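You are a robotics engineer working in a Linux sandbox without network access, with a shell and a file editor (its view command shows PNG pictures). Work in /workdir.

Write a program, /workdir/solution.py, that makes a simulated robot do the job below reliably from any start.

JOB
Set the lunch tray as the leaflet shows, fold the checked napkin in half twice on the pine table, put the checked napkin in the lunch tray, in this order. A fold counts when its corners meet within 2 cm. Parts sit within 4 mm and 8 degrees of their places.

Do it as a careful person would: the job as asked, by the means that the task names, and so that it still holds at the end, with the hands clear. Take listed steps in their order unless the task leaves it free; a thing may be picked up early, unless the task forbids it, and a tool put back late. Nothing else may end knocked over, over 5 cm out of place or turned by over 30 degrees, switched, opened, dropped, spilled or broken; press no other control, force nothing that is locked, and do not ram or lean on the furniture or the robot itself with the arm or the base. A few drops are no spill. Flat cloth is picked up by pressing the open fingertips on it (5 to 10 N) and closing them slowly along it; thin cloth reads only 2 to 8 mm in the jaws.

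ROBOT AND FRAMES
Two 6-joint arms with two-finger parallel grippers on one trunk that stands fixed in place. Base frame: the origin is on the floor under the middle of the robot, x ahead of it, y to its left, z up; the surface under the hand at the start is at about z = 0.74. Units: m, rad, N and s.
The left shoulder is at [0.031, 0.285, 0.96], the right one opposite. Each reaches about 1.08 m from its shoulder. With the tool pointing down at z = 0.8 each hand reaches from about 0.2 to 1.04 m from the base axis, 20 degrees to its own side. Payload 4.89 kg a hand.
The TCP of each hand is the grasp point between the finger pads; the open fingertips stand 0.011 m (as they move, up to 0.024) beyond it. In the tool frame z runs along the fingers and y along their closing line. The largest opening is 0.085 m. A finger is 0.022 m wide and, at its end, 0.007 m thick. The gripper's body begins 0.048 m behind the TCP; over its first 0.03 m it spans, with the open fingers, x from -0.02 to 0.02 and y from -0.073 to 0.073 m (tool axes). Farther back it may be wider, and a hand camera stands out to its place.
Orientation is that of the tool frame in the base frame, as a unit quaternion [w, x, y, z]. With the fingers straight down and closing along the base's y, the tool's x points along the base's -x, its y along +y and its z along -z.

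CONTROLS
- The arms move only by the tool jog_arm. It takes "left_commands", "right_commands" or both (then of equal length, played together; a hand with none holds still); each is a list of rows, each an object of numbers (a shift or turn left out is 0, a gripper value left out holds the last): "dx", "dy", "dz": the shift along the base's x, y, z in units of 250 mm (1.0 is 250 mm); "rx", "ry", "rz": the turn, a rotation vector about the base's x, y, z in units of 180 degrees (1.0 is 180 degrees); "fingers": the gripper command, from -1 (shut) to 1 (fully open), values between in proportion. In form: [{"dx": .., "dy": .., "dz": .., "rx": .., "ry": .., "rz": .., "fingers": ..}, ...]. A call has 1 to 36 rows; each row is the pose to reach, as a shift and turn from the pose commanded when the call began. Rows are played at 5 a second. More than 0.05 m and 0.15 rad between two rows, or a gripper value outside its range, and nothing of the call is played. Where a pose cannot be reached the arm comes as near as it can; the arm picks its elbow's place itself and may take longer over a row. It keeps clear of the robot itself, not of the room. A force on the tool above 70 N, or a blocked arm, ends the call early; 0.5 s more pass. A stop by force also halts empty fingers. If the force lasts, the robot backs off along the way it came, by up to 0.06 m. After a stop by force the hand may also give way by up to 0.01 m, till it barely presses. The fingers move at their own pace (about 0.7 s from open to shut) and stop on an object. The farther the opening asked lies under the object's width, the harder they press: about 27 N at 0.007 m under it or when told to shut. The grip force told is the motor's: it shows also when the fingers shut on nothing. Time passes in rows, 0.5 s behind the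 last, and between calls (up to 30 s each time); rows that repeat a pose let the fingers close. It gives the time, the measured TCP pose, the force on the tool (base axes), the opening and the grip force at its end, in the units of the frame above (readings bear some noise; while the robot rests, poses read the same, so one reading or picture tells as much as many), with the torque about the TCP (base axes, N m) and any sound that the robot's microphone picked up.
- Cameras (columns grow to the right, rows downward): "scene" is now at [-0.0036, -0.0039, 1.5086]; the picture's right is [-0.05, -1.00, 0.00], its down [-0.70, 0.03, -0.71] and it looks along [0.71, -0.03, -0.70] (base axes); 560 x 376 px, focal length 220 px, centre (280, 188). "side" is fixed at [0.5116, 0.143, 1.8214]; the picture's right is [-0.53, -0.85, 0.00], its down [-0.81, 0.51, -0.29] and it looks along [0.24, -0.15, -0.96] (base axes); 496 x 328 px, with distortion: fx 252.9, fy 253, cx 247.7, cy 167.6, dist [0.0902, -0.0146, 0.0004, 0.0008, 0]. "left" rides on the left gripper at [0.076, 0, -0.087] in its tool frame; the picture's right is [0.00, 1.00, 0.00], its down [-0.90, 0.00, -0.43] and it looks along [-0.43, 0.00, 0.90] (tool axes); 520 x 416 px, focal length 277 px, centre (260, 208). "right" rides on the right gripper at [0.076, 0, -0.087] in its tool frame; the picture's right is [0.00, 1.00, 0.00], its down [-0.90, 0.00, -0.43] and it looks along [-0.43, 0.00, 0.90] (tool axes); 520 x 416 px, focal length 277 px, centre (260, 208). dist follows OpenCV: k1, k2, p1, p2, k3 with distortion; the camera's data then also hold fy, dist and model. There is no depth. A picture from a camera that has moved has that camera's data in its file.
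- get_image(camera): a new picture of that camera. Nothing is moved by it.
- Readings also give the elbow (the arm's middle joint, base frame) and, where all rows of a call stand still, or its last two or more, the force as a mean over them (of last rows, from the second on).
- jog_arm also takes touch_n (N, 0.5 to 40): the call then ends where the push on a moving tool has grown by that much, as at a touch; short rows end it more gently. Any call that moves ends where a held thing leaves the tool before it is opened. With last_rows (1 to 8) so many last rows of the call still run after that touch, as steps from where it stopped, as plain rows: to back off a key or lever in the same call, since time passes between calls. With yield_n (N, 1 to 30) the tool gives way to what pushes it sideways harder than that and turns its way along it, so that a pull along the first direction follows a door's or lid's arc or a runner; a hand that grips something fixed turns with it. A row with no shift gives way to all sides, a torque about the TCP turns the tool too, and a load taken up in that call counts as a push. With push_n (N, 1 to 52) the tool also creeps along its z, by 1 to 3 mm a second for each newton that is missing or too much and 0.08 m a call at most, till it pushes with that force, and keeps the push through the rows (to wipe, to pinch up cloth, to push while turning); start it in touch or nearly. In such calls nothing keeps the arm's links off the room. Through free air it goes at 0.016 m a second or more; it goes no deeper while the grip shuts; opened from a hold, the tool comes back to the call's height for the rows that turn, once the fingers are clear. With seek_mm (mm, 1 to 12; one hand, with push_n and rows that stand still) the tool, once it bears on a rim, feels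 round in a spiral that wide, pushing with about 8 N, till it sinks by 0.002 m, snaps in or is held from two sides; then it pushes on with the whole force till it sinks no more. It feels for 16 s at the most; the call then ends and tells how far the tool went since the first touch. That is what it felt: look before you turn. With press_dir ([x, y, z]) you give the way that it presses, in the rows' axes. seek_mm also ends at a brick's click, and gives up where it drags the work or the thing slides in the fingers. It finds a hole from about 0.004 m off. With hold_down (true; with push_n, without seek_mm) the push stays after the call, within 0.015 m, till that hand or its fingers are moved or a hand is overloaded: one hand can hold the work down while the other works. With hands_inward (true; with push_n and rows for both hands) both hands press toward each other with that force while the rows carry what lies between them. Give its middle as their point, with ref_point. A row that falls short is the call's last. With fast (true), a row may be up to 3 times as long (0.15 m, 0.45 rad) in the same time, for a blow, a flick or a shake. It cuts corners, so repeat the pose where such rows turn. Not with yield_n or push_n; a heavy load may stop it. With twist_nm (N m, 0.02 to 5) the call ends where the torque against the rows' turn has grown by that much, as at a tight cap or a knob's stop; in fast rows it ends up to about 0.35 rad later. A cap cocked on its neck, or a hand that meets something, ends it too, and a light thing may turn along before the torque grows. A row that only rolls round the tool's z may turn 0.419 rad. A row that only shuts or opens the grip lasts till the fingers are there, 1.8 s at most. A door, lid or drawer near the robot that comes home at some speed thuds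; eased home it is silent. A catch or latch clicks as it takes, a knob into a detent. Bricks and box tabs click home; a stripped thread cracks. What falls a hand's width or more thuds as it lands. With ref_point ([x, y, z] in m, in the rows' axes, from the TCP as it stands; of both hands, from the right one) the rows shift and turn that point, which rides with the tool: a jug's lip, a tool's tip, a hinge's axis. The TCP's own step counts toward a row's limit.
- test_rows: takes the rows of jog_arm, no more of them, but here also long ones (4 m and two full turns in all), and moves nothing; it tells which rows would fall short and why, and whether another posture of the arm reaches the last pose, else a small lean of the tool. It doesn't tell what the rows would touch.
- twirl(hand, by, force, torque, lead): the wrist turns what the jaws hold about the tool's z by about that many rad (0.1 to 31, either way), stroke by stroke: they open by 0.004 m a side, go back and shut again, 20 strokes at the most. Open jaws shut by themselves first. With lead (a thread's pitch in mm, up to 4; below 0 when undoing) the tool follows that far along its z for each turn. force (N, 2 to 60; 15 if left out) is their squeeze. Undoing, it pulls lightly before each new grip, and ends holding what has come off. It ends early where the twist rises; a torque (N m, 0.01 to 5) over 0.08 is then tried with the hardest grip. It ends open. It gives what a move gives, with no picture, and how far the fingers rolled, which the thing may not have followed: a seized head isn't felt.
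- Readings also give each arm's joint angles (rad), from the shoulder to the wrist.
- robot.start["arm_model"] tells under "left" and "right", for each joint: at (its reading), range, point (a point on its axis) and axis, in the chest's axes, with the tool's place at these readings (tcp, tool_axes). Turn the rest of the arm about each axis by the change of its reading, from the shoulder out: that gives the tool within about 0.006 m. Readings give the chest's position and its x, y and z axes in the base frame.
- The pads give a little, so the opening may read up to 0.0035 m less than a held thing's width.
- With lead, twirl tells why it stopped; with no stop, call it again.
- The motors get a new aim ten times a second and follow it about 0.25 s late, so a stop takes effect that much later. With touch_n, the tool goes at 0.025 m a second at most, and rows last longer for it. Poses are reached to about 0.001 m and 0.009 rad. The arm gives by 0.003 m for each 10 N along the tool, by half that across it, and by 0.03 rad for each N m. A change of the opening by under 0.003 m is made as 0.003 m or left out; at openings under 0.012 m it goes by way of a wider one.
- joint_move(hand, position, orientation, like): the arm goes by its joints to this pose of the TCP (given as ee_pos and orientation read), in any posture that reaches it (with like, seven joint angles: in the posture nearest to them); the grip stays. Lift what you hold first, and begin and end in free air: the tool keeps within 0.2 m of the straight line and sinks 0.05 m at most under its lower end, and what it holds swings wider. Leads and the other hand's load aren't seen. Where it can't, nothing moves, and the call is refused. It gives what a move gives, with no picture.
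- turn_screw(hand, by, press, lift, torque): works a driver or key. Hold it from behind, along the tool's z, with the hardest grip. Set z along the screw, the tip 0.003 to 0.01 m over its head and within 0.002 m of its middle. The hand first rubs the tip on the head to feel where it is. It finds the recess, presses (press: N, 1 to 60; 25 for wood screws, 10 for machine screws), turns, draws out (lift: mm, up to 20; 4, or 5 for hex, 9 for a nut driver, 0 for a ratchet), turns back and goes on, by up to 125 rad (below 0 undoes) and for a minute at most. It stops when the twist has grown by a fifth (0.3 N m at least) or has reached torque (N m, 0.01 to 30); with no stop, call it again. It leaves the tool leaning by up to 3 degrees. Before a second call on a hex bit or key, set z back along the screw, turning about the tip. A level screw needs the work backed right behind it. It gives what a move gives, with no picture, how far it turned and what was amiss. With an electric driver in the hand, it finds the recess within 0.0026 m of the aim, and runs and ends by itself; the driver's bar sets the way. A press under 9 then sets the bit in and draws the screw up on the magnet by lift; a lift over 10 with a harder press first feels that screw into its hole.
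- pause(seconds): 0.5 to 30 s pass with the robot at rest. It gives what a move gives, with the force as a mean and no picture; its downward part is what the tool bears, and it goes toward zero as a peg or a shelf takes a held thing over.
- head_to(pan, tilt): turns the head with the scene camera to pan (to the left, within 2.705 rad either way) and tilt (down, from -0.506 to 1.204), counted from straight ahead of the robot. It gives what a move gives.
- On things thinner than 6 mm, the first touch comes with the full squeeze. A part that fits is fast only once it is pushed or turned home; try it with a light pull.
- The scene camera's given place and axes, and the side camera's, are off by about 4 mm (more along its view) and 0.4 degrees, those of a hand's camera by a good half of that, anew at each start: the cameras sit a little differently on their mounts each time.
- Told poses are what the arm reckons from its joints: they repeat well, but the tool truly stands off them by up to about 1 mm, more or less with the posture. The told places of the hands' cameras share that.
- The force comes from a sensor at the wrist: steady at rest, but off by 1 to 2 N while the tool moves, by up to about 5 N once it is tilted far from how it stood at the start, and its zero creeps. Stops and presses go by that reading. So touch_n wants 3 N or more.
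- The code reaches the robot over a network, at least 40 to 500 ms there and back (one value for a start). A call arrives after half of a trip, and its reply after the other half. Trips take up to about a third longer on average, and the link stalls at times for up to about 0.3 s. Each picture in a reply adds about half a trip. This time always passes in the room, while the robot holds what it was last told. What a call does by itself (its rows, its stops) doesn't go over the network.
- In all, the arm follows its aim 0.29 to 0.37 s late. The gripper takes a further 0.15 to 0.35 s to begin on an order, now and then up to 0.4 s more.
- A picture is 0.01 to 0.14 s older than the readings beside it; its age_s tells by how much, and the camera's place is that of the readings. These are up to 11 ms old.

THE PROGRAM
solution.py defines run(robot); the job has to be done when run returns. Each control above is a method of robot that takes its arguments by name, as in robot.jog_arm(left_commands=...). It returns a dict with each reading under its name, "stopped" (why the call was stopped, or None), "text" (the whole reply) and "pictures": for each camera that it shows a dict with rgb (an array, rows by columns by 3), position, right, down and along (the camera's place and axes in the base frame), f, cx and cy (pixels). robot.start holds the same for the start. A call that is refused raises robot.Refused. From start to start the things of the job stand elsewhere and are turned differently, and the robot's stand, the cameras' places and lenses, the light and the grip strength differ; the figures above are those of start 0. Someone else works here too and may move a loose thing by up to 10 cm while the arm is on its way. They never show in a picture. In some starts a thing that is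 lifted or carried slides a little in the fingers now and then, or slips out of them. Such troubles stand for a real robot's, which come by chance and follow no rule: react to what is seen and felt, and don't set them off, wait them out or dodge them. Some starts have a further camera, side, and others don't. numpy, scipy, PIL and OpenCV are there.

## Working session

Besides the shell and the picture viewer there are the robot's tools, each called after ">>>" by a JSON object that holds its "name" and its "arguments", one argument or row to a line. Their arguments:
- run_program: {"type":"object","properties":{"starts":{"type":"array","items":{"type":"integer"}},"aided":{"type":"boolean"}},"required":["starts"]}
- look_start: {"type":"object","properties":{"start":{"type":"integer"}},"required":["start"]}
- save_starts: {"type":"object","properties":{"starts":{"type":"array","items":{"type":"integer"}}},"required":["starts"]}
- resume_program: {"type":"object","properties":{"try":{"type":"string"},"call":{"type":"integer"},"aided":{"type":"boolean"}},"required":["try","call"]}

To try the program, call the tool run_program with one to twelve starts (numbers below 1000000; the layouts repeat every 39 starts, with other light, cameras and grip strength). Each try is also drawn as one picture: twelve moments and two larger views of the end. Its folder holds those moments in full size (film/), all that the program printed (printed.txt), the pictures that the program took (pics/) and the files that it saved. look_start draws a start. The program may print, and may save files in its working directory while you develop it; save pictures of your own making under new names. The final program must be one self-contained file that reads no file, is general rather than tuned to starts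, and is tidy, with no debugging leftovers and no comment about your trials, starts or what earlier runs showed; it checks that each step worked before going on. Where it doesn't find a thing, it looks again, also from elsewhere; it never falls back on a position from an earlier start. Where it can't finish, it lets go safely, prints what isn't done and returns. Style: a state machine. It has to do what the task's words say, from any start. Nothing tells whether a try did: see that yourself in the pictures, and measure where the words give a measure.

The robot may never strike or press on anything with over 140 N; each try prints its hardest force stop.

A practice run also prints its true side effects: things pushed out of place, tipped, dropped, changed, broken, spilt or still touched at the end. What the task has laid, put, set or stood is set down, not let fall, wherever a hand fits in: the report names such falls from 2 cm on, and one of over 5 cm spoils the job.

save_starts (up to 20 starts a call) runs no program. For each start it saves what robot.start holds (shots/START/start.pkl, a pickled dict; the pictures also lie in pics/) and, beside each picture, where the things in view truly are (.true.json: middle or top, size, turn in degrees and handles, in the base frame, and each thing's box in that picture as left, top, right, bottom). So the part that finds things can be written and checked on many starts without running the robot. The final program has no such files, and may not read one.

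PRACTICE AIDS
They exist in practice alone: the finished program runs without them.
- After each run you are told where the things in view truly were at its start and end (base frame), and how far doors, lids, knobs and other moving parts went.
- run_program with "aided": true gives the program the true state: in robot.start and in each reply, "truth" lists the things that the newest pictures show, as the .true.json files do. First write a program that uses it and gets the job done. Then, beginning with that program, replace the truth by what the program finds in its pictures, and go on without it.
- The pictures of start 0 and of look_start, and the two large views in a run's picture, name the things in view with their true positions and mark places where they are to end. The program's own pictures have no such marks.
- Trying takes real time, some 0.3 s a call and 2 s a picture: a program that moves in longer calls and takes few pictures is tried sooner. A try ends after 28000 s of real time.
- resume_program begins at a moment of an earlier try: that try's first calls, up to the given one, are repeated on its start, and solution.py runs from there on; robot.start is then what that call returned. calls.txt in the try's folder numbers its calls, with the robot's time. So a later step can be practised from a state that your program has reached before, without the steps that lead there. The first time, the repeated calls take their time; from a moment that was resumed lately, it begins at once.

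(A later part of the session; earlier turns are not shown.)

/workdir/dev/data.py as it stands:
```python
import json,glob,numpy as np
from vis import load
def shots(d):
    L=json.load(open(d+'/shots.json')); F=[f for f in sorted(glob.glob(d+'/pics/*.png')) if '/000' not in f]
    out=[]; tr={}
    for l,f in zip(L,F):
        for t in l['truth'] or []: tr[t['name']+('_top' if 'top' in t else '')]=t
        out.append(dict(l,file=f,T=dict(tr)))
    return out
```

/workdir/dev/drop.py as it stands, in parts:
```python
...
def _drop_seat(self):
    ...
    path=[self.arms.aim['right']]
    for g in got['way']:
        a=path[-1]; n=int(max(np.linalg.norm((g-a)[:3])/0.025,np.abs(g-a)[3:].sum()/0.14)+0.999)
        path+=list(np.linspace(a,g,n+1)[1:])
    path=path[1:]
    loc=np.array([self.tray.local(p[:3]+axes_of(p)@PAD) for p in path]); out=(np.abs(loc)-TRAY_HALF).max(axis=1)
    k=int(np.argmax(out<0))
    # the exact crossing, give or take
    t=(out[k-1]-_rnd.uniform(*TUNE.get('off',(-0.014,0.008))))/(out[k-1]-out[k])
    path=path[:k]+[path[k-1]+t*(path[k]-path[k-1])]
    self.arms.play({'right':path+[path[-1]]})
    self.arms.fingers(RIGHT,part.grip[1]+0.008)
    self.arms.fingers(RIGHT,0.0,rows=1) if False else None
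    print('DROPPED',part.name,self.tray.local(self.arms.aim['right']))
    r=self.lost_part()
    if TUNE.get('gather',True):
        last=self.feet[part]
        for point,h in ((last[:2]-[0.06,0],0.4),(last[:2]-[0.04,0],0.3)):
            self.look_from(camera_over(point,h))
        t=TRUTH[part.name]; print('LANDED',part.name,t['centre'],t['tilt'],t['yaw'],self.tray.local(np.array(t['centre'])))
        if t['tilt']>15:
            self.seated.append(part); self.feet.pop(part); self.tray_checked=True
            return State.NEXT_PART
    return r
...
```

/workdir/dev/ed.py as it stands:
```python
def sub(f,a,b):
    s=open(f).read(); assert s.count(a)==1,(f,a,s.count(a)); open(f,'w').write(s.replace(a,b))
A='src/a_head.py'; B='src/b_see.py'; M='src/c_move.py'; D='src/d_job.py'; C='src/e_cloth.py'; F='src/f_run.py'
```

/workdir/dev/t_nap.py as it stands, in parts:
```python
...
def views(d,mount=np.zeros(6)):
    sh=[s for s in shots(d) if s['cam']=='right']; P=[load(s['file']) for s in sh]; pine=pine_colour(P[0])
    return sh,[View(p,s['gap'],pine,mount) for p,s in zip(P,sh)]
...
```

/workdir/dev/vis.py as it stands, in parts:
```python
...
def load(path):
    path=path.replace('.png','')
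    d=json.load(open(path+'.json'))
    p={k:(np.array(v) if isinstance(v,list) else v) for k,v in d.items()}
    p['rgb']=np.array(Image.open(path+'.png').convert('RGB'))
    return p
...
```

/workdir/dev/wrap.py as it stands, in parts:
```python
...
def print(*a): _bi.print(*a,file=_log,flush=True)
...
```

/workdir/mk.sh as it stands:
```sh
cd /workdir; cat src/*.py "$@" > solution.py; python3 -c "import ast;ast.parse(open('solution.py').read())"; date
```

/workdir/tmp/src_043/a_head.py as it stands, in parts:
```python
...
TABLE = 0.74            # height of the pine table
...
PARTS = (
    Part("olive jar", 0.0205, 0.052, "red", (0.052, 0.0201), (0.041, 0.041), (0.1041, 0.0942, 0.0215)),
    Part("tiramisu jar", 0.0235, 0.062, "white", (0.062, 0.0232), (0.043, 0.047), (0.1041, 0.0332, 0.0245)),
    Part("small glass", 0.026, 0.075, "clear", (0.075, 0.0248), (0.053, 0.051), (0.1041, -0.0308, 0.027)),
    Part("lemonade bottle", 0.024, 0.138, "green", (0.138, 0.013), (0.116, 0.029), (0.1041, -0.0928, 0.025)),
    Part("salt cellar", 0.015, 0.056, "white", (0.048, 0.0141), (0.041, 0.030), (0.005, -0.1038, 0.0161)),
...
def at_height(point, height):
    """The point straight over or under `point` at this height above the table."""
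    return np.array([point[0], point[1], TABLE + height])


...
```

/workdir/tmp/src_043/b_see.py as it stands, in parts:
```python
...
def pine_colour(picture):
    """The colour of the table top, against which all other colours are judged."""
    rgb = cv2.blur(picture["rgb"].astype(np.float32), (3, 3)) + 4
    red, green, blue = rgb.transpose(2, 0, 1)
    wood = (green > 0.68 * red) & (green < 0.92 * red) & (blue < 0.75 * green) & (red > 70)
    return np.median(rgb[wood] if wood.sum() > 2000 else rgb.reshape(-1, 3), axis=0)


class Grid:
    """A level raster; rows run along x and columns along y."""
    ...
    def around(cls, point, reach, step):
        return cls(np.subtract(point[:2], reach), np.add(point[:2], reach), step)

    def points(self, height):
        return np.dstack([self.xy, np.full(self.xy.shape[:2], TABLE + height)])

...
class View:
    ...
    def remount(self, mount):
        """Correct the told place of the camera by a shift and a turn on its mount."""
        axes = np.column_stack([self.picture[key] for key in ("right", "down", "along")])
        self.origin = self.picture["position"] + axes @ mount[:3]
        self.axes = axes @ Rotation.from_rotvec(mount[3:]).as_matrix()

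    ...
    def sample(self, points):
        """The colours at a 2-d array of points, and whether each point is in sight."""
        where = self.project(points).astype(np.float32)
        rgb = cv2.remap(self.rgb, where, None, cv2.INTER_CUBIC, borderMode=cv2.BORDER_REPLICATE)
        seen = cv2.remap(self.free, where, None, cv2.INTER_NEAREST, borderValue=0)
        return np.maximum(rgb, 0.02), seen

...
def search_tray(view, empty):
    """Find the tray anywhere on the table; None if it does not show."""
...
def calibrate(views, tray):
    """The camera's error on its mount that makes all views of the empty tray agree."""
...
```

>>> {"name": "run_program", "arguments": {
  "starts": [0,1,2,3,4,5],
  "aided": true
}}

```text
start 0: the program ran to its end; ended at 63 s after 37 calls; force stops 0; side effects: none; picture: runs/044_start0/film.png
truly, at the start (base frame, m): olive jar middle [0.708, -0.302, 0.766], turned -108.0 degrees; tiramisu jar middle [0.801, -0.424, 0.771], turned -95.0 degrees; small glass middle [0.858, -0.503, 0.777], turned -84.0 degrees; lemonade bottle middle [0.932, -0.455, 0.809], turned 72.0 degrees; salt cellar middle [0.689, -0.113, 0.768], turned 22.0 degrees; pepper pot middle [0.69, -0.42, 0.768], turned -117.0 degrees; checked napkin middle [0.838, 0.133, 0.74], its own corners [[0.683, 0.311, 0.741], [0.663, -0.012, 0.741], [0.985, -0.039, 0.741], [1.005, 0.284, 0.741]], 100% lying open; pine table top [0.992, -0.02, 0.74], turned -90.0 degrees; lunch tray top [0.863, -0.223, 0.746], turned -90.0 degrees; lunch tray middle [0.894, -0.245, 0.754], turned -90.0 degrees
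truly, at the end (base frame, m): olive jar middle [0.813, -0.267, 0.767], turned -90.0 degrees; tiramisu jar middle [0.836, -0.374, 0.799], turned -86.0 degrees; small glass middle [0.858, -0.503, 0.777], turned -84.0 degrees; lemonade bottle middle [0.932, -0.455, 0.809], turned 72.0 degrees; salt cellar middle [0.689, -0.113, 0.768], turned 22.0 degrees; pepper pot middle [0.69, -0.42, 0.768], turned -117.0 degrees; checked napkin middle [0.838, 0.133, 0.74], its own corners [[0.683, 0.311, 0.741], [0.663, -0.012, 0.741], [0.985, -0.039, 0.741], [1.005, 0.284, 0.741]], 100% lying open; pine table top [0.992, -0.02, 0.74], turned -90.0 degrees; lunch tray top [0.863, -0.223, 0.746], turned -90.0 degrees; lunch tray middle [0.894, -0.245, 0.754], turned -90.0 degrees

start 1: the program ran to its end; ended at 66 s after 37 calls; force stops 0; side effects: none; picture: runs/044_start1/film.png
truly, at the start (base frame, m): olive jar middle [0.554, -0.02, 0.766], turned -29.0 degrees; tiramisu jar middle [0.531, 0.063, 0.771], turned 170.0 degrees; small glass middle [0.855, -0.295, 0.777], turned 55.0 degrees; lemonade bottle middle [0.617, -0.249, 0.809], turned 132.0 degrees; salt cellar middle [0.57, -0.083, 0.768], turned 156.0 degrees; pepper pot middle [0.534, -0.156, 0.768], turned 136.0 degrees; checked napkin middle [0.714, 0.37, 0.74], its own corners [[0.578, 0.563, 0.741], [0.525, 0.244, 0.741], [0.843, 0.185, 0.741], [0.895, 0.504, 0.741]], 100% lying open; pine table top [0.842, 0.18, 0.74], turned -90.0 degrees; lunch tray top [0.713, -0.023, 0.746], turned -90.0 degrees; lunch tray middle [0.744, -0.045, 0.754], turned -90.0 degrees
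truly, at the end (base frame, m): olive jar middle [0.554, -0.013, 0.761], turned -90.0 degrees; tiramisu jar middle [0.607, 0.034, 0.795], turned 167.0 degrees; small glass middle [0.855, -0.295, 0.777], turned 55.0 degrees; lemonade bottle middle [0.617, -0.249, 0.809], turned 132.0 degrees; salt cellar middle [0.57, -0.083, 0.768], turned 156.0 degrees; pepper pot middle [0.534, -0.156, 0.768], turned 136.0 degrees; checked napkin middle [0.714, 0.37, 0.74], its own corners [[0.578, 0.563, 0.741], [0.525, 0.244, 0.741], [0.843, 0.185, 0.741], [0.895, 0.504, 0.741]], 100% lying open; pine table top [0.842, 0.18, 0.74], turned -90.0 degrees; lunch tray top [0.713, -0.023, 0.746], turned -90.0 degrees; lunch tray middle [0.744, -0.045, 0.754], turned -90.0 degrees

start 2: the program ran to its end; ended at 67 s after 37 calls; force stops 0; side effects: none; picture: runs/044_start2/film.png
truly, at the start (base frame, m): olive jar middle [0.555, -0.007, 0.766], turned 163.0 degrees; tiramisu jar middle [0.675, -0.296, 0.771], turned -157.0 degrees; small glass middle [0.881, -0.418, 0.777], turned -56.0 degrees; lemonade bottle middle [0.637, -0.374, 0.809], turned 116.0 degrees; salt cellar middle [0.753, -0.314, 0.768], turned -166.0 degrees; pepper pot middle [0.531, -0.127, 0.768], turned -122.0 degrees; checked napkin middle [0.737, 0.284, 0.74], its own corners [[0.6, 0.477, 0.741], [0.549, 0.157, 0.741], [0.866, 0.1, 0.741], [0.918, 0.419, 0.741]], 100% lying open; pine table top [0.842, 0.13, 0.74], turned -90.0 degrees; lunch tray top [0.713, -0.073, 0.746], turned -90.0 degrees; lunch tray middle [0.744, -0.095, 0.754], turned -90.0 degrees
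truly, at the end (base frame, m): olive jar middle [0.558, -0.011, 0.761], turned 90.0 degrees; tiramisu jar middle [0.719, -0.22, 0.799], turned 118.0 degrees; small glass middle [0.881, -0.418, 0.777], turned -56.0 degrees; lemonade bottle middle [0.637, -0.374, 0.809], turned 116.0 degrees; salt cellar middle [0.753, -0.314, 0.768], turned -166.0 degrees; pepper pot middle [0.531, -0.127, 0.768], turned -122.0 degrees; checked napkin middle [0.737, 0.284, 0.74], its own corners [[0.6, 0.477, 0.741], [0.549, 0.157, 0.741], [0.866, 0.1, 0.741], [0.918, 0.419, 0.741]], 100% lying open; pine table top [0.842, 0.13, 0.74], turned -90.0 degrees; lunch tray top [0.713, -0.073, 0.746], turned -90.0 degrees; lunch tray middle [0.744, -0.095, 0.754], turned -90.0 degrees

start 3: the program ran to its end; ended at 86 s after 49 calls; force stops 0; side effects: none; picture: runs/044_start3/film.png
truly, at the start (base frame, m): olive jar middle [0.659, -0.158, 0.766], turned -105.0 degrees; tiramisu jar middle [0.636, -0.045, 0.771], turned -65.0 degrees; small glass middle [0.753, -0.34, 0.777], turned 170.0 degrees; lemonade bottle middle [0.62, -0.357, 0.809], turned 137.0 degrees; salt cellar middle [0.91, -0.352, 0.768], turned -33.0 degrees; pepper pot middle [0.616, 0.129, 0.768], turned 23.0 degrees; checked napkin middle [0.856, 0.211, 0.74], its own corners [[0.673, 0.36, 0.741], [0.707, 0.039, 0.741], [1.029, 0.067, 0.741], [0.994, 0.389, 0.741]], 100% lying open; pine table top [0.942, 0.08, 0.74], turned -90.0 degrees; lunch tray top [0.813, -0.123, 0.746], turned -90.0 degrees
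truly, at the end (base frame, m): olive jar middle [0.654, -0.141, 0.761], turned -90.0 degrees; tiramisu jar middle [0.762, -0.07, 0.77], turned -90.0 degrees; small glass middle [0.826, -0.261, 0.805], turned 177.0 degrees; lemonade bottle middle [0.62, -0.357, 0.809], turned 137.0 degrees; salt cellar middle [0.91, -0.352, 0.768], turned -33.0 degrees; pepper pot middle [0.616, 0.129, 0.768], turned 23.0 degrees; checked napkin middle [0.856, 0.211, 0.74], its own corners [[0.673, 0.36, 0.741], [0.707, 0.039, 0.741], [1.029, 0.067, 0.741], [0.994, 0.389, 0.741]], 100% lying open; pine table top [0.942, 0.08, 0.74], turned -90.0 degrees; lunch tray top [0.813, -0.123, 0.746], turned -90.0 degrees; lunch tray middle [0.844, -0.145, 0.754], turned -90.0 degrees

start 4: the program ran to its end; ended at 179 s after 104 calls; force stops 0; side effects: none; picture: runs/044_start4/film.png
truly, at the start (base frame, m): olive jar middle [0.563, -0.043, 0.766], turned -111.0 degrees; tiramisu jar middle [0.584, 0.066, 0.771], turned 125.0 degrees; small glass middle [0.746, -0.319, 0.777], turned -148.0 degrees; lemonade bottle middle [0.881, -0.256, 0.809], turned -165.0 degrees; salt cellar middle [0.621, -0.066, 0.768], turned -88.0 degrees; pepper pot middle [0.7, -0.234, 0.768], turned 63.0 degrees; checked napkin middle [0.794, 0.347, 0.74], its own corners [[0.645, 0.531, 0.741], [0.614, 0.209, 0.741], [0.935, 0.171, 0.741], [0.966, 0.493, 0.741]], 100% lying open; pine table top [0.892, 0.18, 0.74], turned -90.0 degrees; lunch tray top [0.763, -0.023, 0.746], turned -90.0 degrees; lunch tray middle [0.794, -0.045, 0.754], turned -90.0 degrees
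truly, at the end (base frame, m): olive jar middle [0.659, 0.008, 0.79], turned -178.0 degrees; tiramisu jar middle [0.584, 0.066, 0.771], turned 125.0 degrees; small glass middle [0.746, -0.319, 0.777], turned -148.0 degrees; lemonade bottle middle [0.881, -0.256, 0.809], turned -165.0 degrees; salt cellar middle [0.621, -0.066, 0.768], turned -88.0 degrees; pepper pot middle [0.7, -0.234, 0.768], turned 63.0 degrees; checked napkin middle [0.794, 0.347, 0.74], its own corners [[0.645, 0.531, 0.741], [0.614, 0.209, 0.741], [0.935, 0.171, 0.741], [0.966, 0.493, 0.741]], 100% lying open; pine table top [0.892, 0.18, 0.74], turned -90.0 degrees; lunch tray top [0.763, -0.023, 0.746], turned -90.0 degrees; lunch tray middle [0.794, -0.045, 0.754], turned -90.0 degrees

start 5: the program ran to its end; ended at 91 s after 53 calls; force stops 0; side effects: none; picture: runs/044_start5/film.png
truly, at the start (base frame, m): olive jar middle [0.705, -0.045, 0.766], turned 41.0 degrees; tiramisu jar middle [0.696, -0.162, 0.771], turned 2.0 degrees; small glass middle [0.749, -0.422, 0.777], turned -67.0 degrees; lemonade bottle middle [0.74, -0.329, 0.809], turned 175.0 degrees; salt cellar middle [0.837, -0.384, 0.768], turned 131.0 degrees; pepper pot middle [0.941, -0.312, 0.768], turned -166.0 degrees; checked napkin middle [0.879, 0.206, 0.74], its own corners [[0.677, 0.329, 0.741], [0.756, 0.015, 0.741], [1.07, 0.088, 0.741], [0.991, 0.401, 0.741]], 100% lying open; pine table top [0.992, 0.08, 0.74], turned -90.0 degrees; lunch tray top [0.863, -0.123, 0.746], turned -90.0 degrees
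truly, at the end (base frame, m): olive jar middle [0.817, -0.107, 0.767], turned -93.0 degrees; tiramisu jar middle [0.704, -0.157, 0.764], turned -90.0 degrees; small glass middle [0.9, -0.263, 0.805], turned -83.0 degrees; lemonade bottle middle [0.74, -0.329, 0.809], turned 175.0 degrees; salt cellar middle [0.837, -0.384, 0.768], turned 131.0 degrees; pepper pot middle [0.941, -0.312, 0.768], turned -166.0 degrees; checked napkin middle [0.879, 0.206, 0.74], its own corners [[0.677, 0.329, 0.741], [0.756, 0.015, 0.741], [1.07, 0.088, 0.741], [0.991, 0.401, 0.741]], 100% lying open; pine table top [0.992, 0.08, 0.74], turned -90.0 degrees; lunch tray top [0.863, -0.123, 0.746], turned -90.0 degrees; lunch tray middle [0.894, -0.145, 0.754], turned -90.0 degrees
```

```bash
cd /workdir && grep -E "DROPPED|LANDED|Stopped|CRASH|Error" runs/044_*/log.txt | cut -c1-200; tail -22 runs/044_start0/log.txt | cut -c1-200
```

```text
runs/044_start0/log.txt:DROPPED olive jar [-0.1321 -0.024 ]
runs/044_start0/log.txt:LANDED olive jar [0.813, -0.267, 0.767] 90 -90.0 [-0.0805 -0.0223]
runs/044_start0/log.txt:DROPPED tiramisu jar [-0.0631 -0.1301]
runs/044_start0/log.txt:LANDED tiramisu jar [0.836, -0.374, 0.799] 0 -86.0 [-0.0576 -0.1294]
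runs/044_start0/log.txt:CRASH Traceback (most recent call last):
runs/044_start0/log.txt:KeyError: Part(name='olive jar', radius=0.0205, height=0.052, colour='red', rim=(0.052, 0.0201), grip=(0.041, 0.041), pocket=(0.1041, 0.0942, 0.0215))
runs/044_start1/log.txt:DROPPED olive jar [-0.1444  0.0285]
runs/044_start1/log.txt:LANDED olive jar [0.554, -0.013, 0.761] 90 -90.0 [-0.1899  0.032 ]
runs/044_start1/log.txt:DROPPED tiramisu jar [-0.14    0.0764]
runs/044_start1/log.txt:LANDED tiramisu jar [0.607, 0.034, 0.795] 0 167.0 [-0.137   0.0791]
runs/044_start1/log.txt:CRASH Traceback (most recent call last):
runs/044_start1/log.txt:KeyError: Part(name='olive jar', radius=0.0205, height=0.052, colour='red', rim=(0.052, 0.0201), grip=(0.041, 0.041), pocket=(0.1041, 0.0942, 0.0215))
runs/044_start2/log.txt:DROPPED olive jar [-0.1492  0.082 ]
runs/044_start2/log.txt:LANDED olive jar [0.558, -0.011, 0.761] 90 90.0 [-0.1847  0.0847]
runs/044_start2/log.txt:DROPPED tiramisu jar [-0.0242 -0.1285]
runs/044_start2/log.txt:LANDED tiramisu jar [0.719, -0.22, 0.799] 0 118.0 [-0.0236 -0.1243]
runs/044_start2/log.txt:CRASH Traceback (most recent call last):
runs/044_start2/log.txt:KeyError: Part(name='olive jar', radius=0.0205, height=0.052, colour='red', rim=(0.052, 0.0201), grip=(0.041, 0.041), pocket=(0.1041, 0.0942, 0.0215))
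runs/044_start3/log.txt:DROPPED olive jar [-0.1462  0.0013]
runs/044_start3/log.txt:LANDED olive jar [0.654, -0.141, 0.761] 90 -90.0 [-0.1891  0.0041]
runs/044_start3/log.txt:DROPPED tiramisu jar [-0.1341  0.0721]
runs/044_start3/log.txt:LANDED tiramisu jar [0.762, -0.07, 0.77] 90 -90.0 [-0.0812  0.0753]
runs/044_start3/log.txt:DROPPED small glass [-0.0219 -0.118 ]
runs/044_start3/log.txt:LANDED small glass [0.826, -0.261, 0.805] 0 177.0 [-0.0169 -0.1156]
runs/044_start3/log.txt:CRASH Traceback (most recent call last):
runs/044_start3/log.txt:KeyError: Part(name='olive jar', radius=0.0205, height=0.052, colour='red', rim=(0.052, 0.0201), grip=(0.041, 0.041), pocket=(0.1041, 0.0942, 0.0215))
runs/044_start4/log.txt:DROPPED olive jar [-0.1367  0.0497]
runs/044_start4/log.txt:LANDED olive jar [0.659, 0.008, 0.79] 0 -178.0 [-0.1346  0.054 ]
runs/044_start4/log.txt:Stopped: the step PICK_PART keeps failing.  Not done: stand the olive jar in its pocket; stand the tiramisu jar in its pocket; stand the small glass in its pocket; stand the le
runs/044_start5/log.txt:DROPPED olive jar [-0.13    0.0402]
runs/044_start5/log.txt:LANDED olive jar [0.817, -0.107, 0.767] 90 -93.0 [-0.077   0.0392]
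runs/044_start5/log.txt:DROPPED tiramisu jar [-0.1432 -0.0112]
runs/044_start5/log.txt:LANDED tiramisu jar [0.704, -0.157, 0.764] 90 -90.0 [-0.19   -0.0108]
runs/044_start5/log.txt:DROPPED small glass [ 0.0011 -0.1192]
runs/044_start5/log.txt:LANDED small glass [0.9, -0.263, 0.805] 0 -83.0 [ 0.006  -0.1168]
runs/044_start5/log.txt:CRASH Traceback (most recent call last):
runs/044_start5/log.txt:KeyError: Part(name='olive jar', radius=0.0205, height=0.052, colour='red', rim=(0.052, 0.0201), grip=(0.041, 0.041), pocket=(0.1041, 0.0942, 0.0215))
  #37 picture right
CRASH Traceback (most recent call last):
  File "solution.py", line 1349, in run
    try: _run(_Robot(robot))
         ~~~~^^^^^^^^^^^^^^^
  File "solution.py", line 1255, in run
    job.run()
    ~~~~~~~^^
  File "solution.py", line 741, in run
    state = getattr(self, state.name.lower())()
  File "solution.py", line 1319, in g
    _ST[0]=n+' '+(self.part.name if self.part else ''); print('STATE',_ST[0]); _keep(self,n); r=f(self); _nap('RESULT '+n,True); return r
                                                                                                ~^^^^^^
  File "solution.py", line 856, in find_part
    if not self.locate_parts(views, [self.part]):
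           ~~~~~~~~~~~~~~~~~^^^^^^^^^^^^^^^^^^^^
  File "solution.py", line 816, in locate_parts
    allowed &= np.linalg.norm(grid.xy - self.feet[part][:2], axis=2) > part.radius + 0.01
                                        ~~~~~~~~~^^^^^^
KeyError: Part(name='olive jar', radius=0.0205, height=0.052, colour='red', rim=(0.052, 0.0201), grip=(0.041, 0.041), pocket=(0.1041, 0.0942, 0.0215))

END
```

```bash
cd /workdir && python3 - <<'E'
import sys; sys.path.insert(0,'dev')
from ed import *
sub('dev/drop.py',"self.seated.append(part); self.feet.pop(part); self.tray_checked=True","self.seated.append(part); self.feet[part]=at_height(t['centre'],0)-0.0*Z; self.tray_checked=True")
sub('dev/drop.py',"if t['tilt']>15:","if True:")
sub('dev/drop.py',"(-0.014,0.008)","(0.003,0.012) if PARTS.index(part)>1 else (-0.012,0.01)")
E
sh mk.sh dev/wrap.py dev/drop.py
```

```text
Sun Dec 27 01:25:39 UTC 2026
```

>>> {"name": "run_program", "arguments": {
  "starts": [6,7,8,9,10,11,12,13],
  "aided": true
}}

```text
start 6: the program ran to its end; ended at 130 s after 83 calls; force stops 0; side effects: none; picture: runs/045_start6/film.png
truly, at the start (base frame, m): olive jar middle [0.689, -0.285, 0.766], turned -69.0 degrees; tiramisu jar middle [0.698, -0.13, 0.771], turned -162.0 degrees; small glass middle [0.704, -0.372, 0.777], turned -97.0 degrees; lemonade bottle middle [1.004, -0.46, 0.809], turned 180.0 degrees; salt cellar middle [0.878, -0.46, 0.768], turned 176.0 degrees; pepper pot middle [0.69, -0.464, 0.768], turned -78.0 degrees; checked napkin middle [0.842, 0.132, 0.74], its own corners [[0.652, 0.272, 0.741], [0.701, -0.047, 0.741], [1.021, -0.005, 0.741], [0.972, 0.315, 0.741]], 100% lying open; pine table top [0.992, -0.02, 0.74], turned -90.0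 degrees; lunch tray top [0.863, -0.223, 0.746], turned -90.0 degrees; lunch tray middle [0.894, -0.245, 0.754], turned -90.0 degrees
truly, at the end (base frame, m): olive jar middle [0.806, -0.247, 0.767], turned -89.0 degrees; tiramisu jar middle [0.702, -0.151, 0.764], turned -90.0 degrees; small glass middle [0.681, -0.357, 0.765], turned -91.0 degrees; lemonade bottle middle [0.965, -0.471, 0.764], turned -180.0 degrees; salt cellar middle [0.871, -0.438, 0.754], turned 179.0 degrees; pepper pot middle [0.726, -0.413, 0.754], turned -48.0 degrees; checked napkin middle [0.842, 0.132, 0.74], its own corners [[0.652, 0.272, 0.741], [0.701, -0.047, 0.741], [1.021, -0.005, 0.741], [0.972, 0.315, 0.741]], 100% lying open; pine table top [0.992, -0.02, 0.74], turned -90.0 degrees; lunch tray top [0.863, -0.223, 0.746], turned -90.0 degrees; lunch tray middle [0.894, -0.245, 0.754], turned -90.0 degrees

start 7: the program ran to its end; ended at 129 s after 86 calls; force stops 0; side effects: none; picture: runs/045_start7/film.png
truly, at the start (base frame, m): olive jar middle [0.664, -0.081, 0.766], turned 2.0 degrees; tiramisu jar middle [0.621, 0.028, 0.771], turned -172.0 degrees; small glass middle [0.753, -0.282, 0.777], turned -161.0 degrees; lemonade bottle middle [0.645, -0.305, 0.809], turned 139.0 degrees; salt cellar middle [0.788, -0.362, 0.768], turned -26.0 degrees; pepper pot middle [1.029, -0.295, 0.768], turned -88.0 degrees; checked napkin middle [0.819, 0.269, 0.74], its own corners [[0.63, 0.41, 0.741], [0.677, 0.091, 0.741], [0.997, 0.132, 0.741], [0.95, 0.451, 0.741]], 100% lying open; pine table top [0.942, 0.13, 0.74], turned -90.0 degrees; lunch tray top [0.813, -0.073, 0.746], turned -90.0 degrees; lunch tray middle [0.844, -0.095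, 0.754], turned -90.0 degrees
truly, at the end (base frame, m): olive jar middle [0.65, -0.073, 0.761], turned -90.0 degrees; tiramisu jar middle [0.712, -0.011, 0.795], turned -175.0 degrees; small glass middle [0.818, -0.304, 0.766], turned -180.0 degrees; lemonade bottle middle [0.645, -0.305, 0.809], turned 138.0 degrees; salt cellar middle [0.749, -0.266, 0.754], turned -32.0 degrees; pepper pot middle [1.029, -0.296, 0.768], turned -88.0 degrees; checked napkin middle [0.819, 0.269, 0.74], its own corners [[0.63, 0.41, 0.741], [0.677, 0.091, 0.741], [0.997, 0.132, 0.741], [0.95, 0.451, 0.741]], 100% lying open; pine table top [0.942, 0.13, 0.74], turned -90.0 degrees; lunch tray top [0.813, -0.073, 0.746], turned -90.0 degrees; lunch tray middle [0.844, -0.095, 0.754], turned -90.0 degrees

start 8: the program ran to its end; ended at 132 s after 86 calls; force stops 0; side effects: none; picture: runs/045_start8/film.png
truly, at the start (base frame, m): olive jar middle [0.845, -0.286, 0.766], turned 148.0 degrees; tiramisu jar middle [0.658, -0.001, 0.771], turned -97.0 degrees; small glass middle [0.692, -0.254, 0.777], turned 95.0 degrees; lemonade bottle middle [0.729, -0.342, 0.809], turned -99.0 degrees; salt cellar middle [0.943, -0.252, 0.768], turned -84.0 degrees; pepper pot middle [0.605, -0.19, 0.768], turned 132.0 degrees; checked napkin middle [0.783, 0.3, 0.74], its own corners [[0.617, 0.468, 0.741], [0.617, 0.145, 0.741], [0.939, 0.139, 0.741], [0.939, 0.462, 0.741]], 100% lying open; pine table top [0.942, 0.18, 0.74], turned -90.0 degrees; lunch tray top [0.813, -0.023, 0.746], turned -90.0 degrees; lunch tray middle [0.844, -0.045, 0.754], turned -90.0 degrees
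truly, at the end (base frame, m): olive jar middle [0.863, -0.233, 0.761], turned -180.0 degrees; tiramisu jar middle [0.765, -0.009, 0.77], turned -90.0 degrees; small glass middle [0.782, -0.257, 0.766], turned 180.0 degrees; lemonade bottle middle [0.675, -0.182, 0.809], turned -87.0 degrees; salt cellar middle [0.939, -0.209, 0.754], turned -6.0 degrees; pepper pot middle [0.604, -0.189, 0.768], turned 132.0 degrees; checked napkin middle [0.783, 0.3, 0.74], its own corners [[0.617, 0.468, 0.741], [0.617, 0.145, 0.741], [0.939, 0.139, 0.741], [0.939, 0.462, 0.741]], 100% lying open; pine table top [0.942, 0.18, 0.74], turned -90.0 degrees; lunch tray top [0.813, -0.023, 0.746], turned -90.0 degrees; lunch tray middle [0.844, -0.045, 0.754], turned -90.0 degrees

start 9: the program ran to its end; ended at 164 s after 83 calls; force stops 0; side effects: none; picture: runs/045_start9/film.png
truly, at the start (base frame, m): olive jar middle [0.665, -0.434, 0.766], turned 159.0 degrees; tiramisu jar middle [0.646, -0.243, 0.771], turned -2.0 degrees; small glass middle [0.723, -0.342, 0.777], turned 23.0 degrees; lemonade bottle middle [0.862, -0.354, 0.809], turned -94.0 degrees; salt cellar middle [0.936, -0.471, 0.768], turned -146.0 degrees; pepper pot middle [0.649, -0.147, 0.768], turned -162.0 degrees; checked napkin middle [0.773, 0.223, 0.74], its own corners [[0.61, 0.392, 0.741], [0.605, 0.07, 0.741], [0.928, 0.059, 0.741], [0.932, 0.382, 0.741]], 100% lying open; pine table top [0.942, 0.08, 0.74], turned -90.0 degrees; lunch tray top [0.813, -0.123, 0.746], turned -90.0 degrees; lunch tray middle [0.844, -0.145, 0.754], turned -90.0 degrees
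truly, at the end (base frame, m): olive jar middle [0.66, -0.301, 0.761], turned 107.0 degrees; tiramisu jar middle [0.711, -0.208, 0.797], turned -40.0 degrees; small glass middle [0.716, -0.324, 0.766], turned 156.0 degrees; lemonade bottle middle [0.943, -0.406, 0.764], turned -31.0 degrees; salt cellar middle [0.774, -0.344, 0.754], turned -179.0 degrees; pepper pot middle [0.697, -0.201, 0.856], turned -112.0 degrees; checked napkin middle [0.773, 0.223, 0.74], its own corners [[0.61, 0.392, 0.741], [0.605, 0.07, 0.741], [0.928, 0.059, 0.741], [0.932, 0.382, 0.741]], 100% lying open; pine table top [0.942, 0.08, 0.74], turned -90.0 degrees; lunch tray top [0.813, -0.123, 0.746], turned -90.0 degrees; lunch tray middle [0.844, -0.145, 0.754], turned -90.0 degrees

start 10: the program ran to its end; ended at 130 s after 81 calls; force stops 0; side effects: lunch salt broken; picture: runs/045_start10/film.png
truly, at the start (base frame, m): olive jar middle [0.597, -0.219, 0.766], turned 28.0 degrees; tiramisu jar middle [0.592, -0.079, 0.771], turned -93.0 degrees; small glass middle [0.947, -0.443, 0.777], turned -53.0 degrees; lemonade bottle middle [0.748, -0.38, 0.809], turned -124.0 degrees; salt cellar middle [0.579, -0.332, 0.768], turned 92.0 degrees; pepper pot middle [0.816, -0.476, 0.768], turned -53.0 degrees; checked napkin middle [0.737, 0.179, 0.74], its own corners [[0.543, 0.314, 0.741], [0.602, -0.004, 0.741], [0.921, 0.049, 0.741], [0.861, 0.367, 0.741]], 100% lying open; pine table top [0.892, 0.03, 0.74], turned -90.0 degrees; lunch tray top [0.763, -0.173, 0.746], turned -90.0 degrees; lunch tray middle [0.794, -0.195, 0.754], turned -90.0 degrees
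truly, at the end (base frame, m): olive jar middle [0.66, -0.193, 0.79], turned 33.0 degrees; tiramisu jar middle [0.609, -0.248, 0.764], turned 91.0 degrees; small glass middle [0.872, -0.399, 0.766], turned 0.0 degrees; lemonade bottle middle [0.777, -0.419, 0.764], turned 147.0 degrees; salt cellar middle [-9.411, 4.089, -60.023], turned 51.0 degrees; pepper pot middle [0.846, -0.489, 0.755], turned -112.0 degrees; checked napkin middle [0.737, 0.179, 0.74], its own corners [[0.543, 0.314, 0.741], [0.602, -0.004, 0.741], [0.921, 0.049, 0.741], [0.861, 0.367, 0.741]], 100% lying open; pine table top [0.892, 0.03, 0.74], turned -90.0 degrees; lunch tray top [0.763, -0.173, 0.746], turned -90.0 degrees

start 11: the program ran to its end; ended at 213 s after 140 calls; force stops 0; side effects: none; picture: runs/045_start11/film.png
truly, at the start (base frame, m): olive jar middle [0.631, -0.333, 0.766], turned -105.0 degrees; tiramisu jar middle [0.596, -0.091, 0.771], turned -83.0 degrees; small glass middle [0.777, -0.394, 0.777], turned 115.0 degrees; lemonade bottle middle [0.899, -0.452, 0.809], turned 117.0 degrees; salt cellar middle [0.9, -0.365, 0.768], turned 26.0 degrees; pepper pot middle [0.604, -0.178, 0.768], turned 105.0 degrees; checked napkin middle [0.773, 0.235, 0.74], its own corners [[0.584, 0.376, 0.741], [0.632, 0.057, 0.741], [0.952, 0.099, 0.741], [0.903, 0.419, 0.741]], 100% lying open; pine table top [0.892, 0.08, 0.74], turned -90.0 degrees; lunch tray top [0.763, -0.123, 0.746], turned -90.0 degrees; lunch tray middle [0.794, -0.145, 0.754], turned -90.0 degrees
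truly, at the end (base frame, m): olive jar middle [0.564, -0.313, 0.76], turned 175.0 degrees; tiramisu jar middle [0.659, -0.099, 0.795], turned -99.0 degrees; small glass middle [0.614, -0.373, 0.765], turned -177.0 degrees; lemonade bottle middle [0.906, -0.389, 0.764], turned -17.0 degrees; salt cellar middle [0.954, -0.377, 0.768], turned 11.0 degrees; pepper pot middle [0.604, -0.178, 0.768], turned 105.0 degrees; checked napkin middle [0.773, 0.235, 0.74], its own corners [[0.584, 0.376, 0.741], [0.632, 0.057, 0.741], [0.952, 0.099, 0.741], [0.903, 0.419, 0.741]], 100% lying open; pine table top [0.892, 0.08, 0.74], turned -90.0 degrees; lunch tray top [0.763, -0.123, 0.746], turned -90.0 degrees; lunch tray middle [0.794, -0.145, 0.754], turned -90.0 degrees

start 12: the program ran to its end; ended at 166 s after 83 calls; force stops 0; side effects: lunch glass broken; picture: runs/045_start12/film.png
truly, at the start (base frame, m): olive jar middle [0.698, -0.07, 0.766], turned -90.0 degrees; tiramisu jar middle [0.706, -0.006, 0.771], turned -104.0 degrees; small glass middle [0.761, -0.367, 0.777], turned 0.0 degrees; lemonade bottle middle [0.853, -0.308, 0.809], turned 100.0 degrees; salt cellar middle [0.931, -0.274, 0.768], turned -76.0 degrees; pepper pot middle [0.695, -0.166, 0.768], turned 124.0 degrees; checked napkin middle [0.874, 0.277, 0.74], its own corners [[0.759, 0.484, 0.741], [0.673, 0.172, 0.741], [0.982, 0.079, 0.741], [1.069, 0.391, 0.741]], 100% lying open; pine table top [0.992, 0.13, 0.74], turned -90.0 degrees; lunch tray top [0.863, -0.073, 0.746], turned -90.0 degrees
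truly, at the end (base frame, m): olive jar middle [0.835, -0.075, 0.767], turned -66.0 degrees; tiramisu jar middle [0.701, -0.073, 0.764], turned -90.0 degrees; small glass middle [-9.28, 2.169, -59.994], turned 31.0 degrees; lemonade bottle middle [0.874, -0.318, 0.764], turned -180.0 degrees; salt cellar middle [0.921, -0.201, 0.782], turned -30.0 degrees; pepper pot middle [0.726, -0.178, 0.754], turned -82.0 degrees; checked napkin middle [0.874, 0.277, 0.74], its own corners [[0.759, 0.484, 0.741], [0.673, 0.172, 0.741], [0.982, 0.079, 0.741], [1.069, 0.391, 0.741]], 100% lying open; pine table top [0.992, 0.13, 0.74], turned -90.0 degrees; lunch tray top [0.863, -0.073, 0.746], turned -90.0 degrees; lunch tray middle [0.894, -0.095, 0.754], turned -90.0 degrees

start 13: the program ran to its end; ended at 138 s after 86 calls; force stops 0; side effects: none; picture: runs/045_start13/film.png
truly, at the start (base frame, m): olive jar middle [0.658, 0.061, 0.766], turned -59.0 degrees; tiramisu jar middle [0.656, -0.19, 0.771], turned -35.0 degrees; small glass middle [0.906, -0.266, 0.777], turned 177.0 degrees; lemonade bottle middle [0.748, -0.327, 0.809], turned -121.0 degrees; salt cellar middle [0.971, -0.281, 0.768], turned -143.0 degrees; pepper pot middle [0.741, -0.237, 0.768], turned -125.0 degrees; checked napkin middle [0.825, 0.338, 0.74], its own corners [[0.628, 0.468, 0.741], [0.695, 0.152, 0.741], [1.012, 0.213, 0.741], [0.944, 0.529, 0.741]], 100% lying open; pine table top [0.942, 0.18, 0.74], turned -90.0 degrees; lunch tray top [0.813, -0.023, 0.746], turned -90.0 degrees
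truly, at the end (base frame, m): olive jar middle [0.652, 0.057, 0.761], turned -90.0 degrees; tiramisu jar middle [0.709, -0.156, 0.799], turned -20.0 degrees; small glass middle [0.934, -0.282, 0.766], turned 168.0 degrees; lemonade bottle middle [0.797, -0.261, 0.764], turned 3.0 degrees; salt cellar middle [0.755, -0.192, 0.767], turned 86.0 degrees; pepper pot middle [0.741, -0.236, 0.768], turned -125.0 degrees; checked napkin middle [0.825, 0.338, 0.74], its own corners [[0.628, 0.468, 0.741], [0.695, 0.152, 0.741], [1.012, 0.213, 0.741], [0.944, 0.529, 0.741]], 100% lying open; pine table top [0.942, 0.18, 0.74], turned -90.0 degrees; lunch tray top [0.813, -0.023, 0.746], turned -90.0 degrees; lunch tray middle [0.844, -0.045, 0.754], turned -90.0 degrees
```

```bash
cd /workdir && grep -E "LANDED|Stopped|CRASH|Error" runs/045_*/log.txt | cut -c5-200; cat > dev/t_ly0.py <<'E'
import sys; sys.path.insert(0,'dev')
from t_nap import *
def cases():
    out=[]
    for d in sorted(glob.glob('runs/04[45]_*'))+['runs/043_start2020']:
        sh,V=views(d); T=search_tray(V[0],PARTS); m,T=calibrate(V[:5],T)
        for v in V: v.remount(m)
        for i,(s,v) in enumerate(zip(sh,V)):
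            if s['tag'].startswith('SEAT_PART') and s['gap']>0.08:
                part=next(p for p in PARTS if p.name in s['tag']); t=s['T'][part.name]
                out.append((d,i,s,v,T,part,t))
    return out
if __name__=='__main__':
    C=cases(); import pickle
    rows={}
    for d,i,s,v,T,part,t in C:
        if t['tilt']<60 or t['centre'][2]<0.7 or v.origin[2]>1.08: continue
        g=Grid.around(t['centre'],0.085,0.0008); rgb,seen=v.sample(g.points(t['centre'][2]-TABLE))
        rows.setdefault(part.name,[]).append((np.clip(rgb*pine_colour(load(shots(d)[0]['file'])),0,255)*(0.5+0.5*seen[...,None]))[::-1,::-1].astype(np.uint8))
    n=max(map(len,rows.values())); n=min(n,8)
    im=np.vstack([np.hstack((r+[r[0]*0]*n)[:n]) for r in rows.values()])
    Image.fromarray(im).save('tmp/a.png'); print({k:len(v) for k,v in rows.items()})
E
python3 dev/t_ly0.py
```

```text
/045_start10/log.txt:LANDED olive jar [0.66, -0.193, 0.79] 0 33.0 [-0.1345  0.0042]
/045_start10/log.txt:LANDED tiramisu jar [0.609, -0.248, 0.764] 90 91.0 [-0.1855 -0.0508]
/045_start10/log.txt:LANDED small glass [0.872, -0.399, 0.766] 90 0.0 [ 0.0774 -0.2019]
/045_start10/log.txt:LANDED lemonade bottle [0.777, -0.419, 0.764] 90 147.0 [-0.0176 -0.2218]
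/045_start10/log.txt:Stopped: the salt cellar was not found.  Not done: stand the salt cellar in its pocket; stand the pepper pot in its pocket; fold the napkin twice; put the napkin in the tray.
/045_start11/log.txt:LANDED olive jar [0.679, -0.323, 0.761] 90 180.0 [-0.1154 -0.1752]
/045_start11/log.txt:LANDED tiramisu jar [0.659, -0.099, 0.795] 0 -99.0 [-0.1354  0.0488]
/045_start11/log.txt:LANDED small glass [0.813, -0.351, 0.766] 90 -180.0 [ 0.0186 -0.2032]
/045_start11/log.txt:LANDED lemonade bottle [0.904, -0.388, 0.764] 90 -17.0 [ 0.1096 -0.2402]
/045_start11/log.txt:Stopped: the step PICK_PART keeps failing.  Not done: stand the salt cellar in its pocket; stand the pepper pot in its pocket; fold the napkin twice; put the napkin in the tra
/045_start12/log.txt:LANDED olive jar [0.835, -0.075, 0.767] 90 -66.0 [-0.0587  0.0212]
/045_start12/log.txt:LANDED tiramisu jar [0.701, -0.073, 0.764] 90 -90.0 [-0.1927  0.0233]
/045_start12/log.txt:LANDED small glass [-9.28, 2.169, -59.994] 81 31.0 [-10.1716   2.2749]
/045_start12/log.txt:LANDED lemonade bottle [0.873, -0.318, 0.764] 90 -180.0 [-0.021  -0.2218]
/045_start12/log.txt:LANDED salt cellar [0.921, -0.201, 0.782] 92 -30.0 [ 0.0271 -0.1049]
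/045_start12/log.txt:LANDED pepper pot [0.726, -0.178, 0.754] 92 -82.0 [-0.1678 -0.0817]
/045_start13/log.txt:LANDED olive jar [0.652, 0.057, 0.761] 90 -90.0 [-0.1914  0.1043]
/045_start13/log.txt:LANDED tiramisu jar [0.709, -0.156, 0.799] 0 -20.0 [-0.1339 -0.1086]
/045_start13/log.txt:LANDED small glass [0.9, -0.252, 0.766] 90 180.0 [ 0.0574 -0.2041]
/045_start13/log.txt:LANDED lemonade bottle [0.798, -0.261, 0.764] 90 3.0 [-0.0446 -0.2134]
/045_start13/log.txt:LANDED salt cellar [0.755, -0.192, 0.767] 141 86.0 [-0.0878 -0.1445]
/045_start13/log.txt:Stopped: row 1 steps farther than a row can; nothing moved.  Not done: stand the pepper pot in its pocket; fold the napkin twice; put the napkin in the tray.
/045_start6/log.txt:LANDED olive jar [0.806, -0.247, 0.767] 90 -89.0 [-0.0883 -0.0023]
/045_start6/log.txt:LANDED tiramisu jar [0.702, -0.151, 0.764] 90 -90.0 [-0.1923  0.0936]
/045_start6/log.txt:LANDED small glass [0.683, -0.353, 0.766] 90 -90.0 [-0.2112 -0.1084]
/045_start6/log.txt:LANDED lemonade bottle [0.965, -0.471, 0.764] 90 -180.0 [ 0.0709 -0.2262]
/045_start6/log.txt:LANDED salt cellar [0.871, -0.438, 0.754] 92 179.0 [-0.0232 -0.1933]
/045_start6/log.txt:LANDED pepper pot [0.726, -0.413, 0.754] 92 -48.0 [-0.1682 -0.1684]
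/045_start7/log.txt:LANDED olive jar [0.65, -0.073, 0.761] 90 -90.0 [-0.1933  0.0225]
/045_start7/log.txt:LANDED tiramisu jar [0.712, -0.011, 0.795] 0 -175.0 [-0.1313  0.0844]
/045_start7/log.txt:LANDED small glass [0.81, -0.304, 0.766] 90 180.0 [-0.0335 -0.2087]
/045_start7/log.txt:LANDED lemonade bottle [0.645, -0.305, 0.809] 0 138.0 [-0.1985 -0.2095]
/045_start7/log.txt:LANDED salt cellar [0.749, -0.266, 0.754] 92 -32.0 [-0.0945 -0.1706]
/045_start7/log.txt:Stopped: row 1 steps farther than a row can; nothing moved.  Not done: stand the pepper pot in its pocket; fold the napkin twice; put the napkin in the tray.
/045_start8/log.txt:LANDED olive jar [0.863, -0.233, 0.761] 90 -180.0 [ 0.0188 -0.1874]
/045_start8/log.txt:LANDED tiramisu jar [0.765, -0.009, 0.77] 90 -90.0 [-0.0795  0.0364]
/045_start8/log.txt:LANDED small glass [0.782, -0.257, 0.766] 90 180.0 [-0.0621 -0.2115]
/045_start8/log.txt:LANDED lemonade bottle [0.675, -0.182, 0.809] 0 -87.0 [-0.1692 -0.1367]
/045_start8/log.txt:LANDED salt cellar [0.939, -0.209, 0.754] 92 -6.0 [ 0.0948 -0.1633]
/045_start8/log.txt:Stopped: row 1 steps farther than a row can; nothing moved.  Not done: stand the pepper pot in its pocket; fold the napkin twice; put the napkin in the tray.
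/045_start9/log.txt:LANDED olive jar [0.666, -0.315, 0.761] 90 107.0 [-0.1774 -0.1689]
/045_start9/log.txt:LANDED tiramisu jar [0.711, -0.208, 0.797] 7 -40.0 [-0.1322 -0.062 ]
/045_start9/log.txt:LANDED small glass [0.796, -0.355, 0.766] 90 0.0 [-0.0474 -0.2091]
/045_start9/log.txt:LANDED lemonade bottle [0.933, -0.402, 0.764] 90 -19.0 [ 0.0895 -0.2563]
/045_start9/log.txt:LANDED salt cellar [0.774, -0.344, 0.754] 92 -179.0 [-0.0694 -0.1981]
/045_start9/log.txt:LANDED pepper pot [0.697, -0.201, 0.856] 7 -112.0 [-0.1462 -0.055 ]Traceback (most recent call last):
  File "/workdir/dev/t_ly0.py", line 20, in <module>
    n=max(map(len,rows.values())); n=min(n,8)
ValueError: max() iterable argument is empty
```

View /workdir/tmp/a.png

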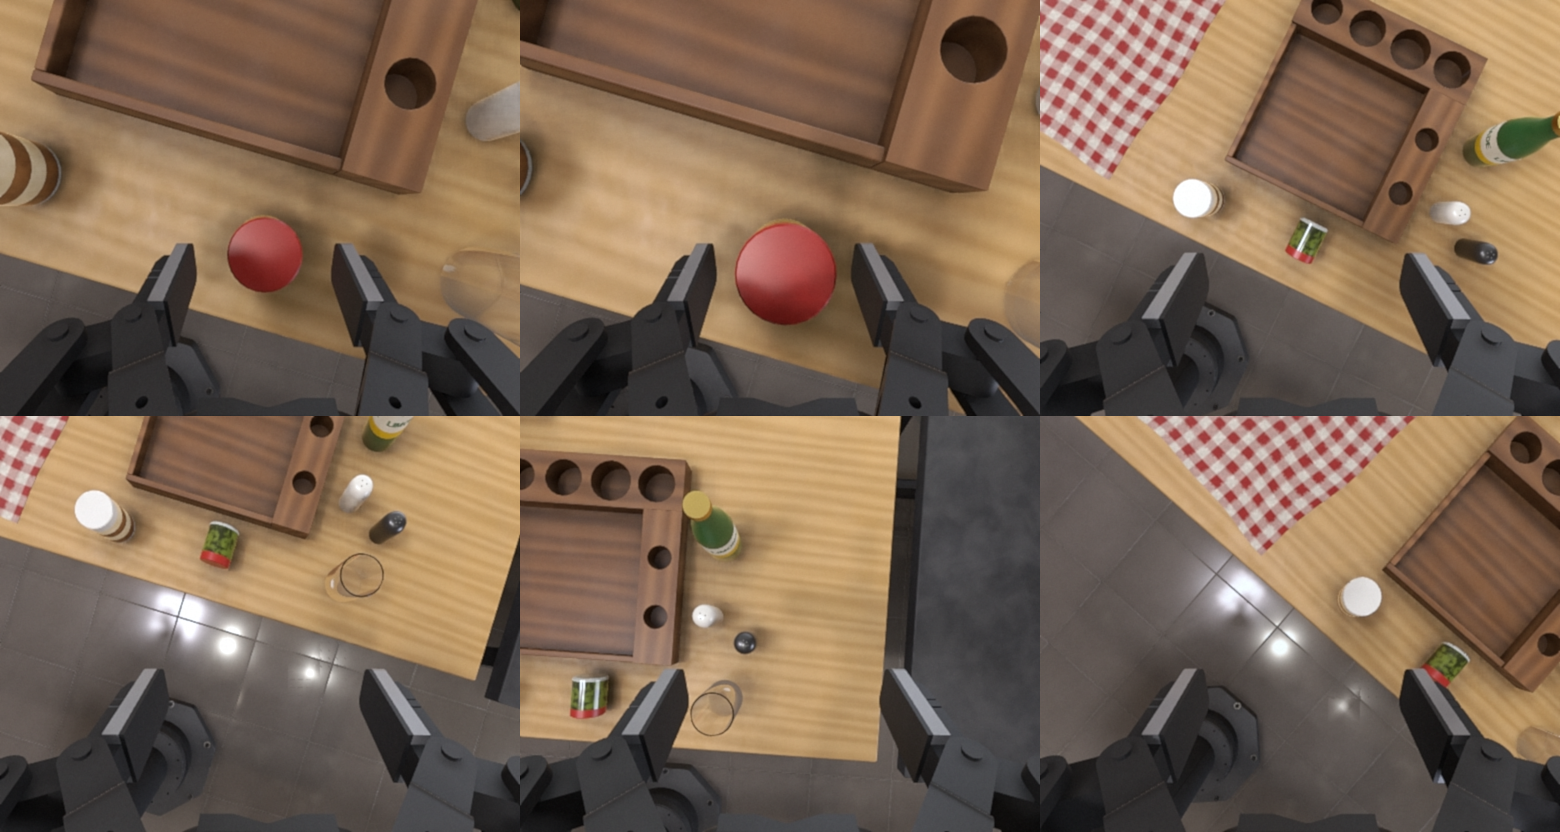

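```bash
cd /workdir && sed -i "s/s\['tag'\].startswith('SEAT_PART')/s['tag'].startswith('PICK_PART')/" dev/t_ly0.py && python3 dev/t_ly0.py
```

```text
{'olive jar': 12, 'tiramisu jar': 6, 'small glass': 7, 'lemonade bottle': 6, 'salt cellar': 6, 'pepper pot': 2}
```

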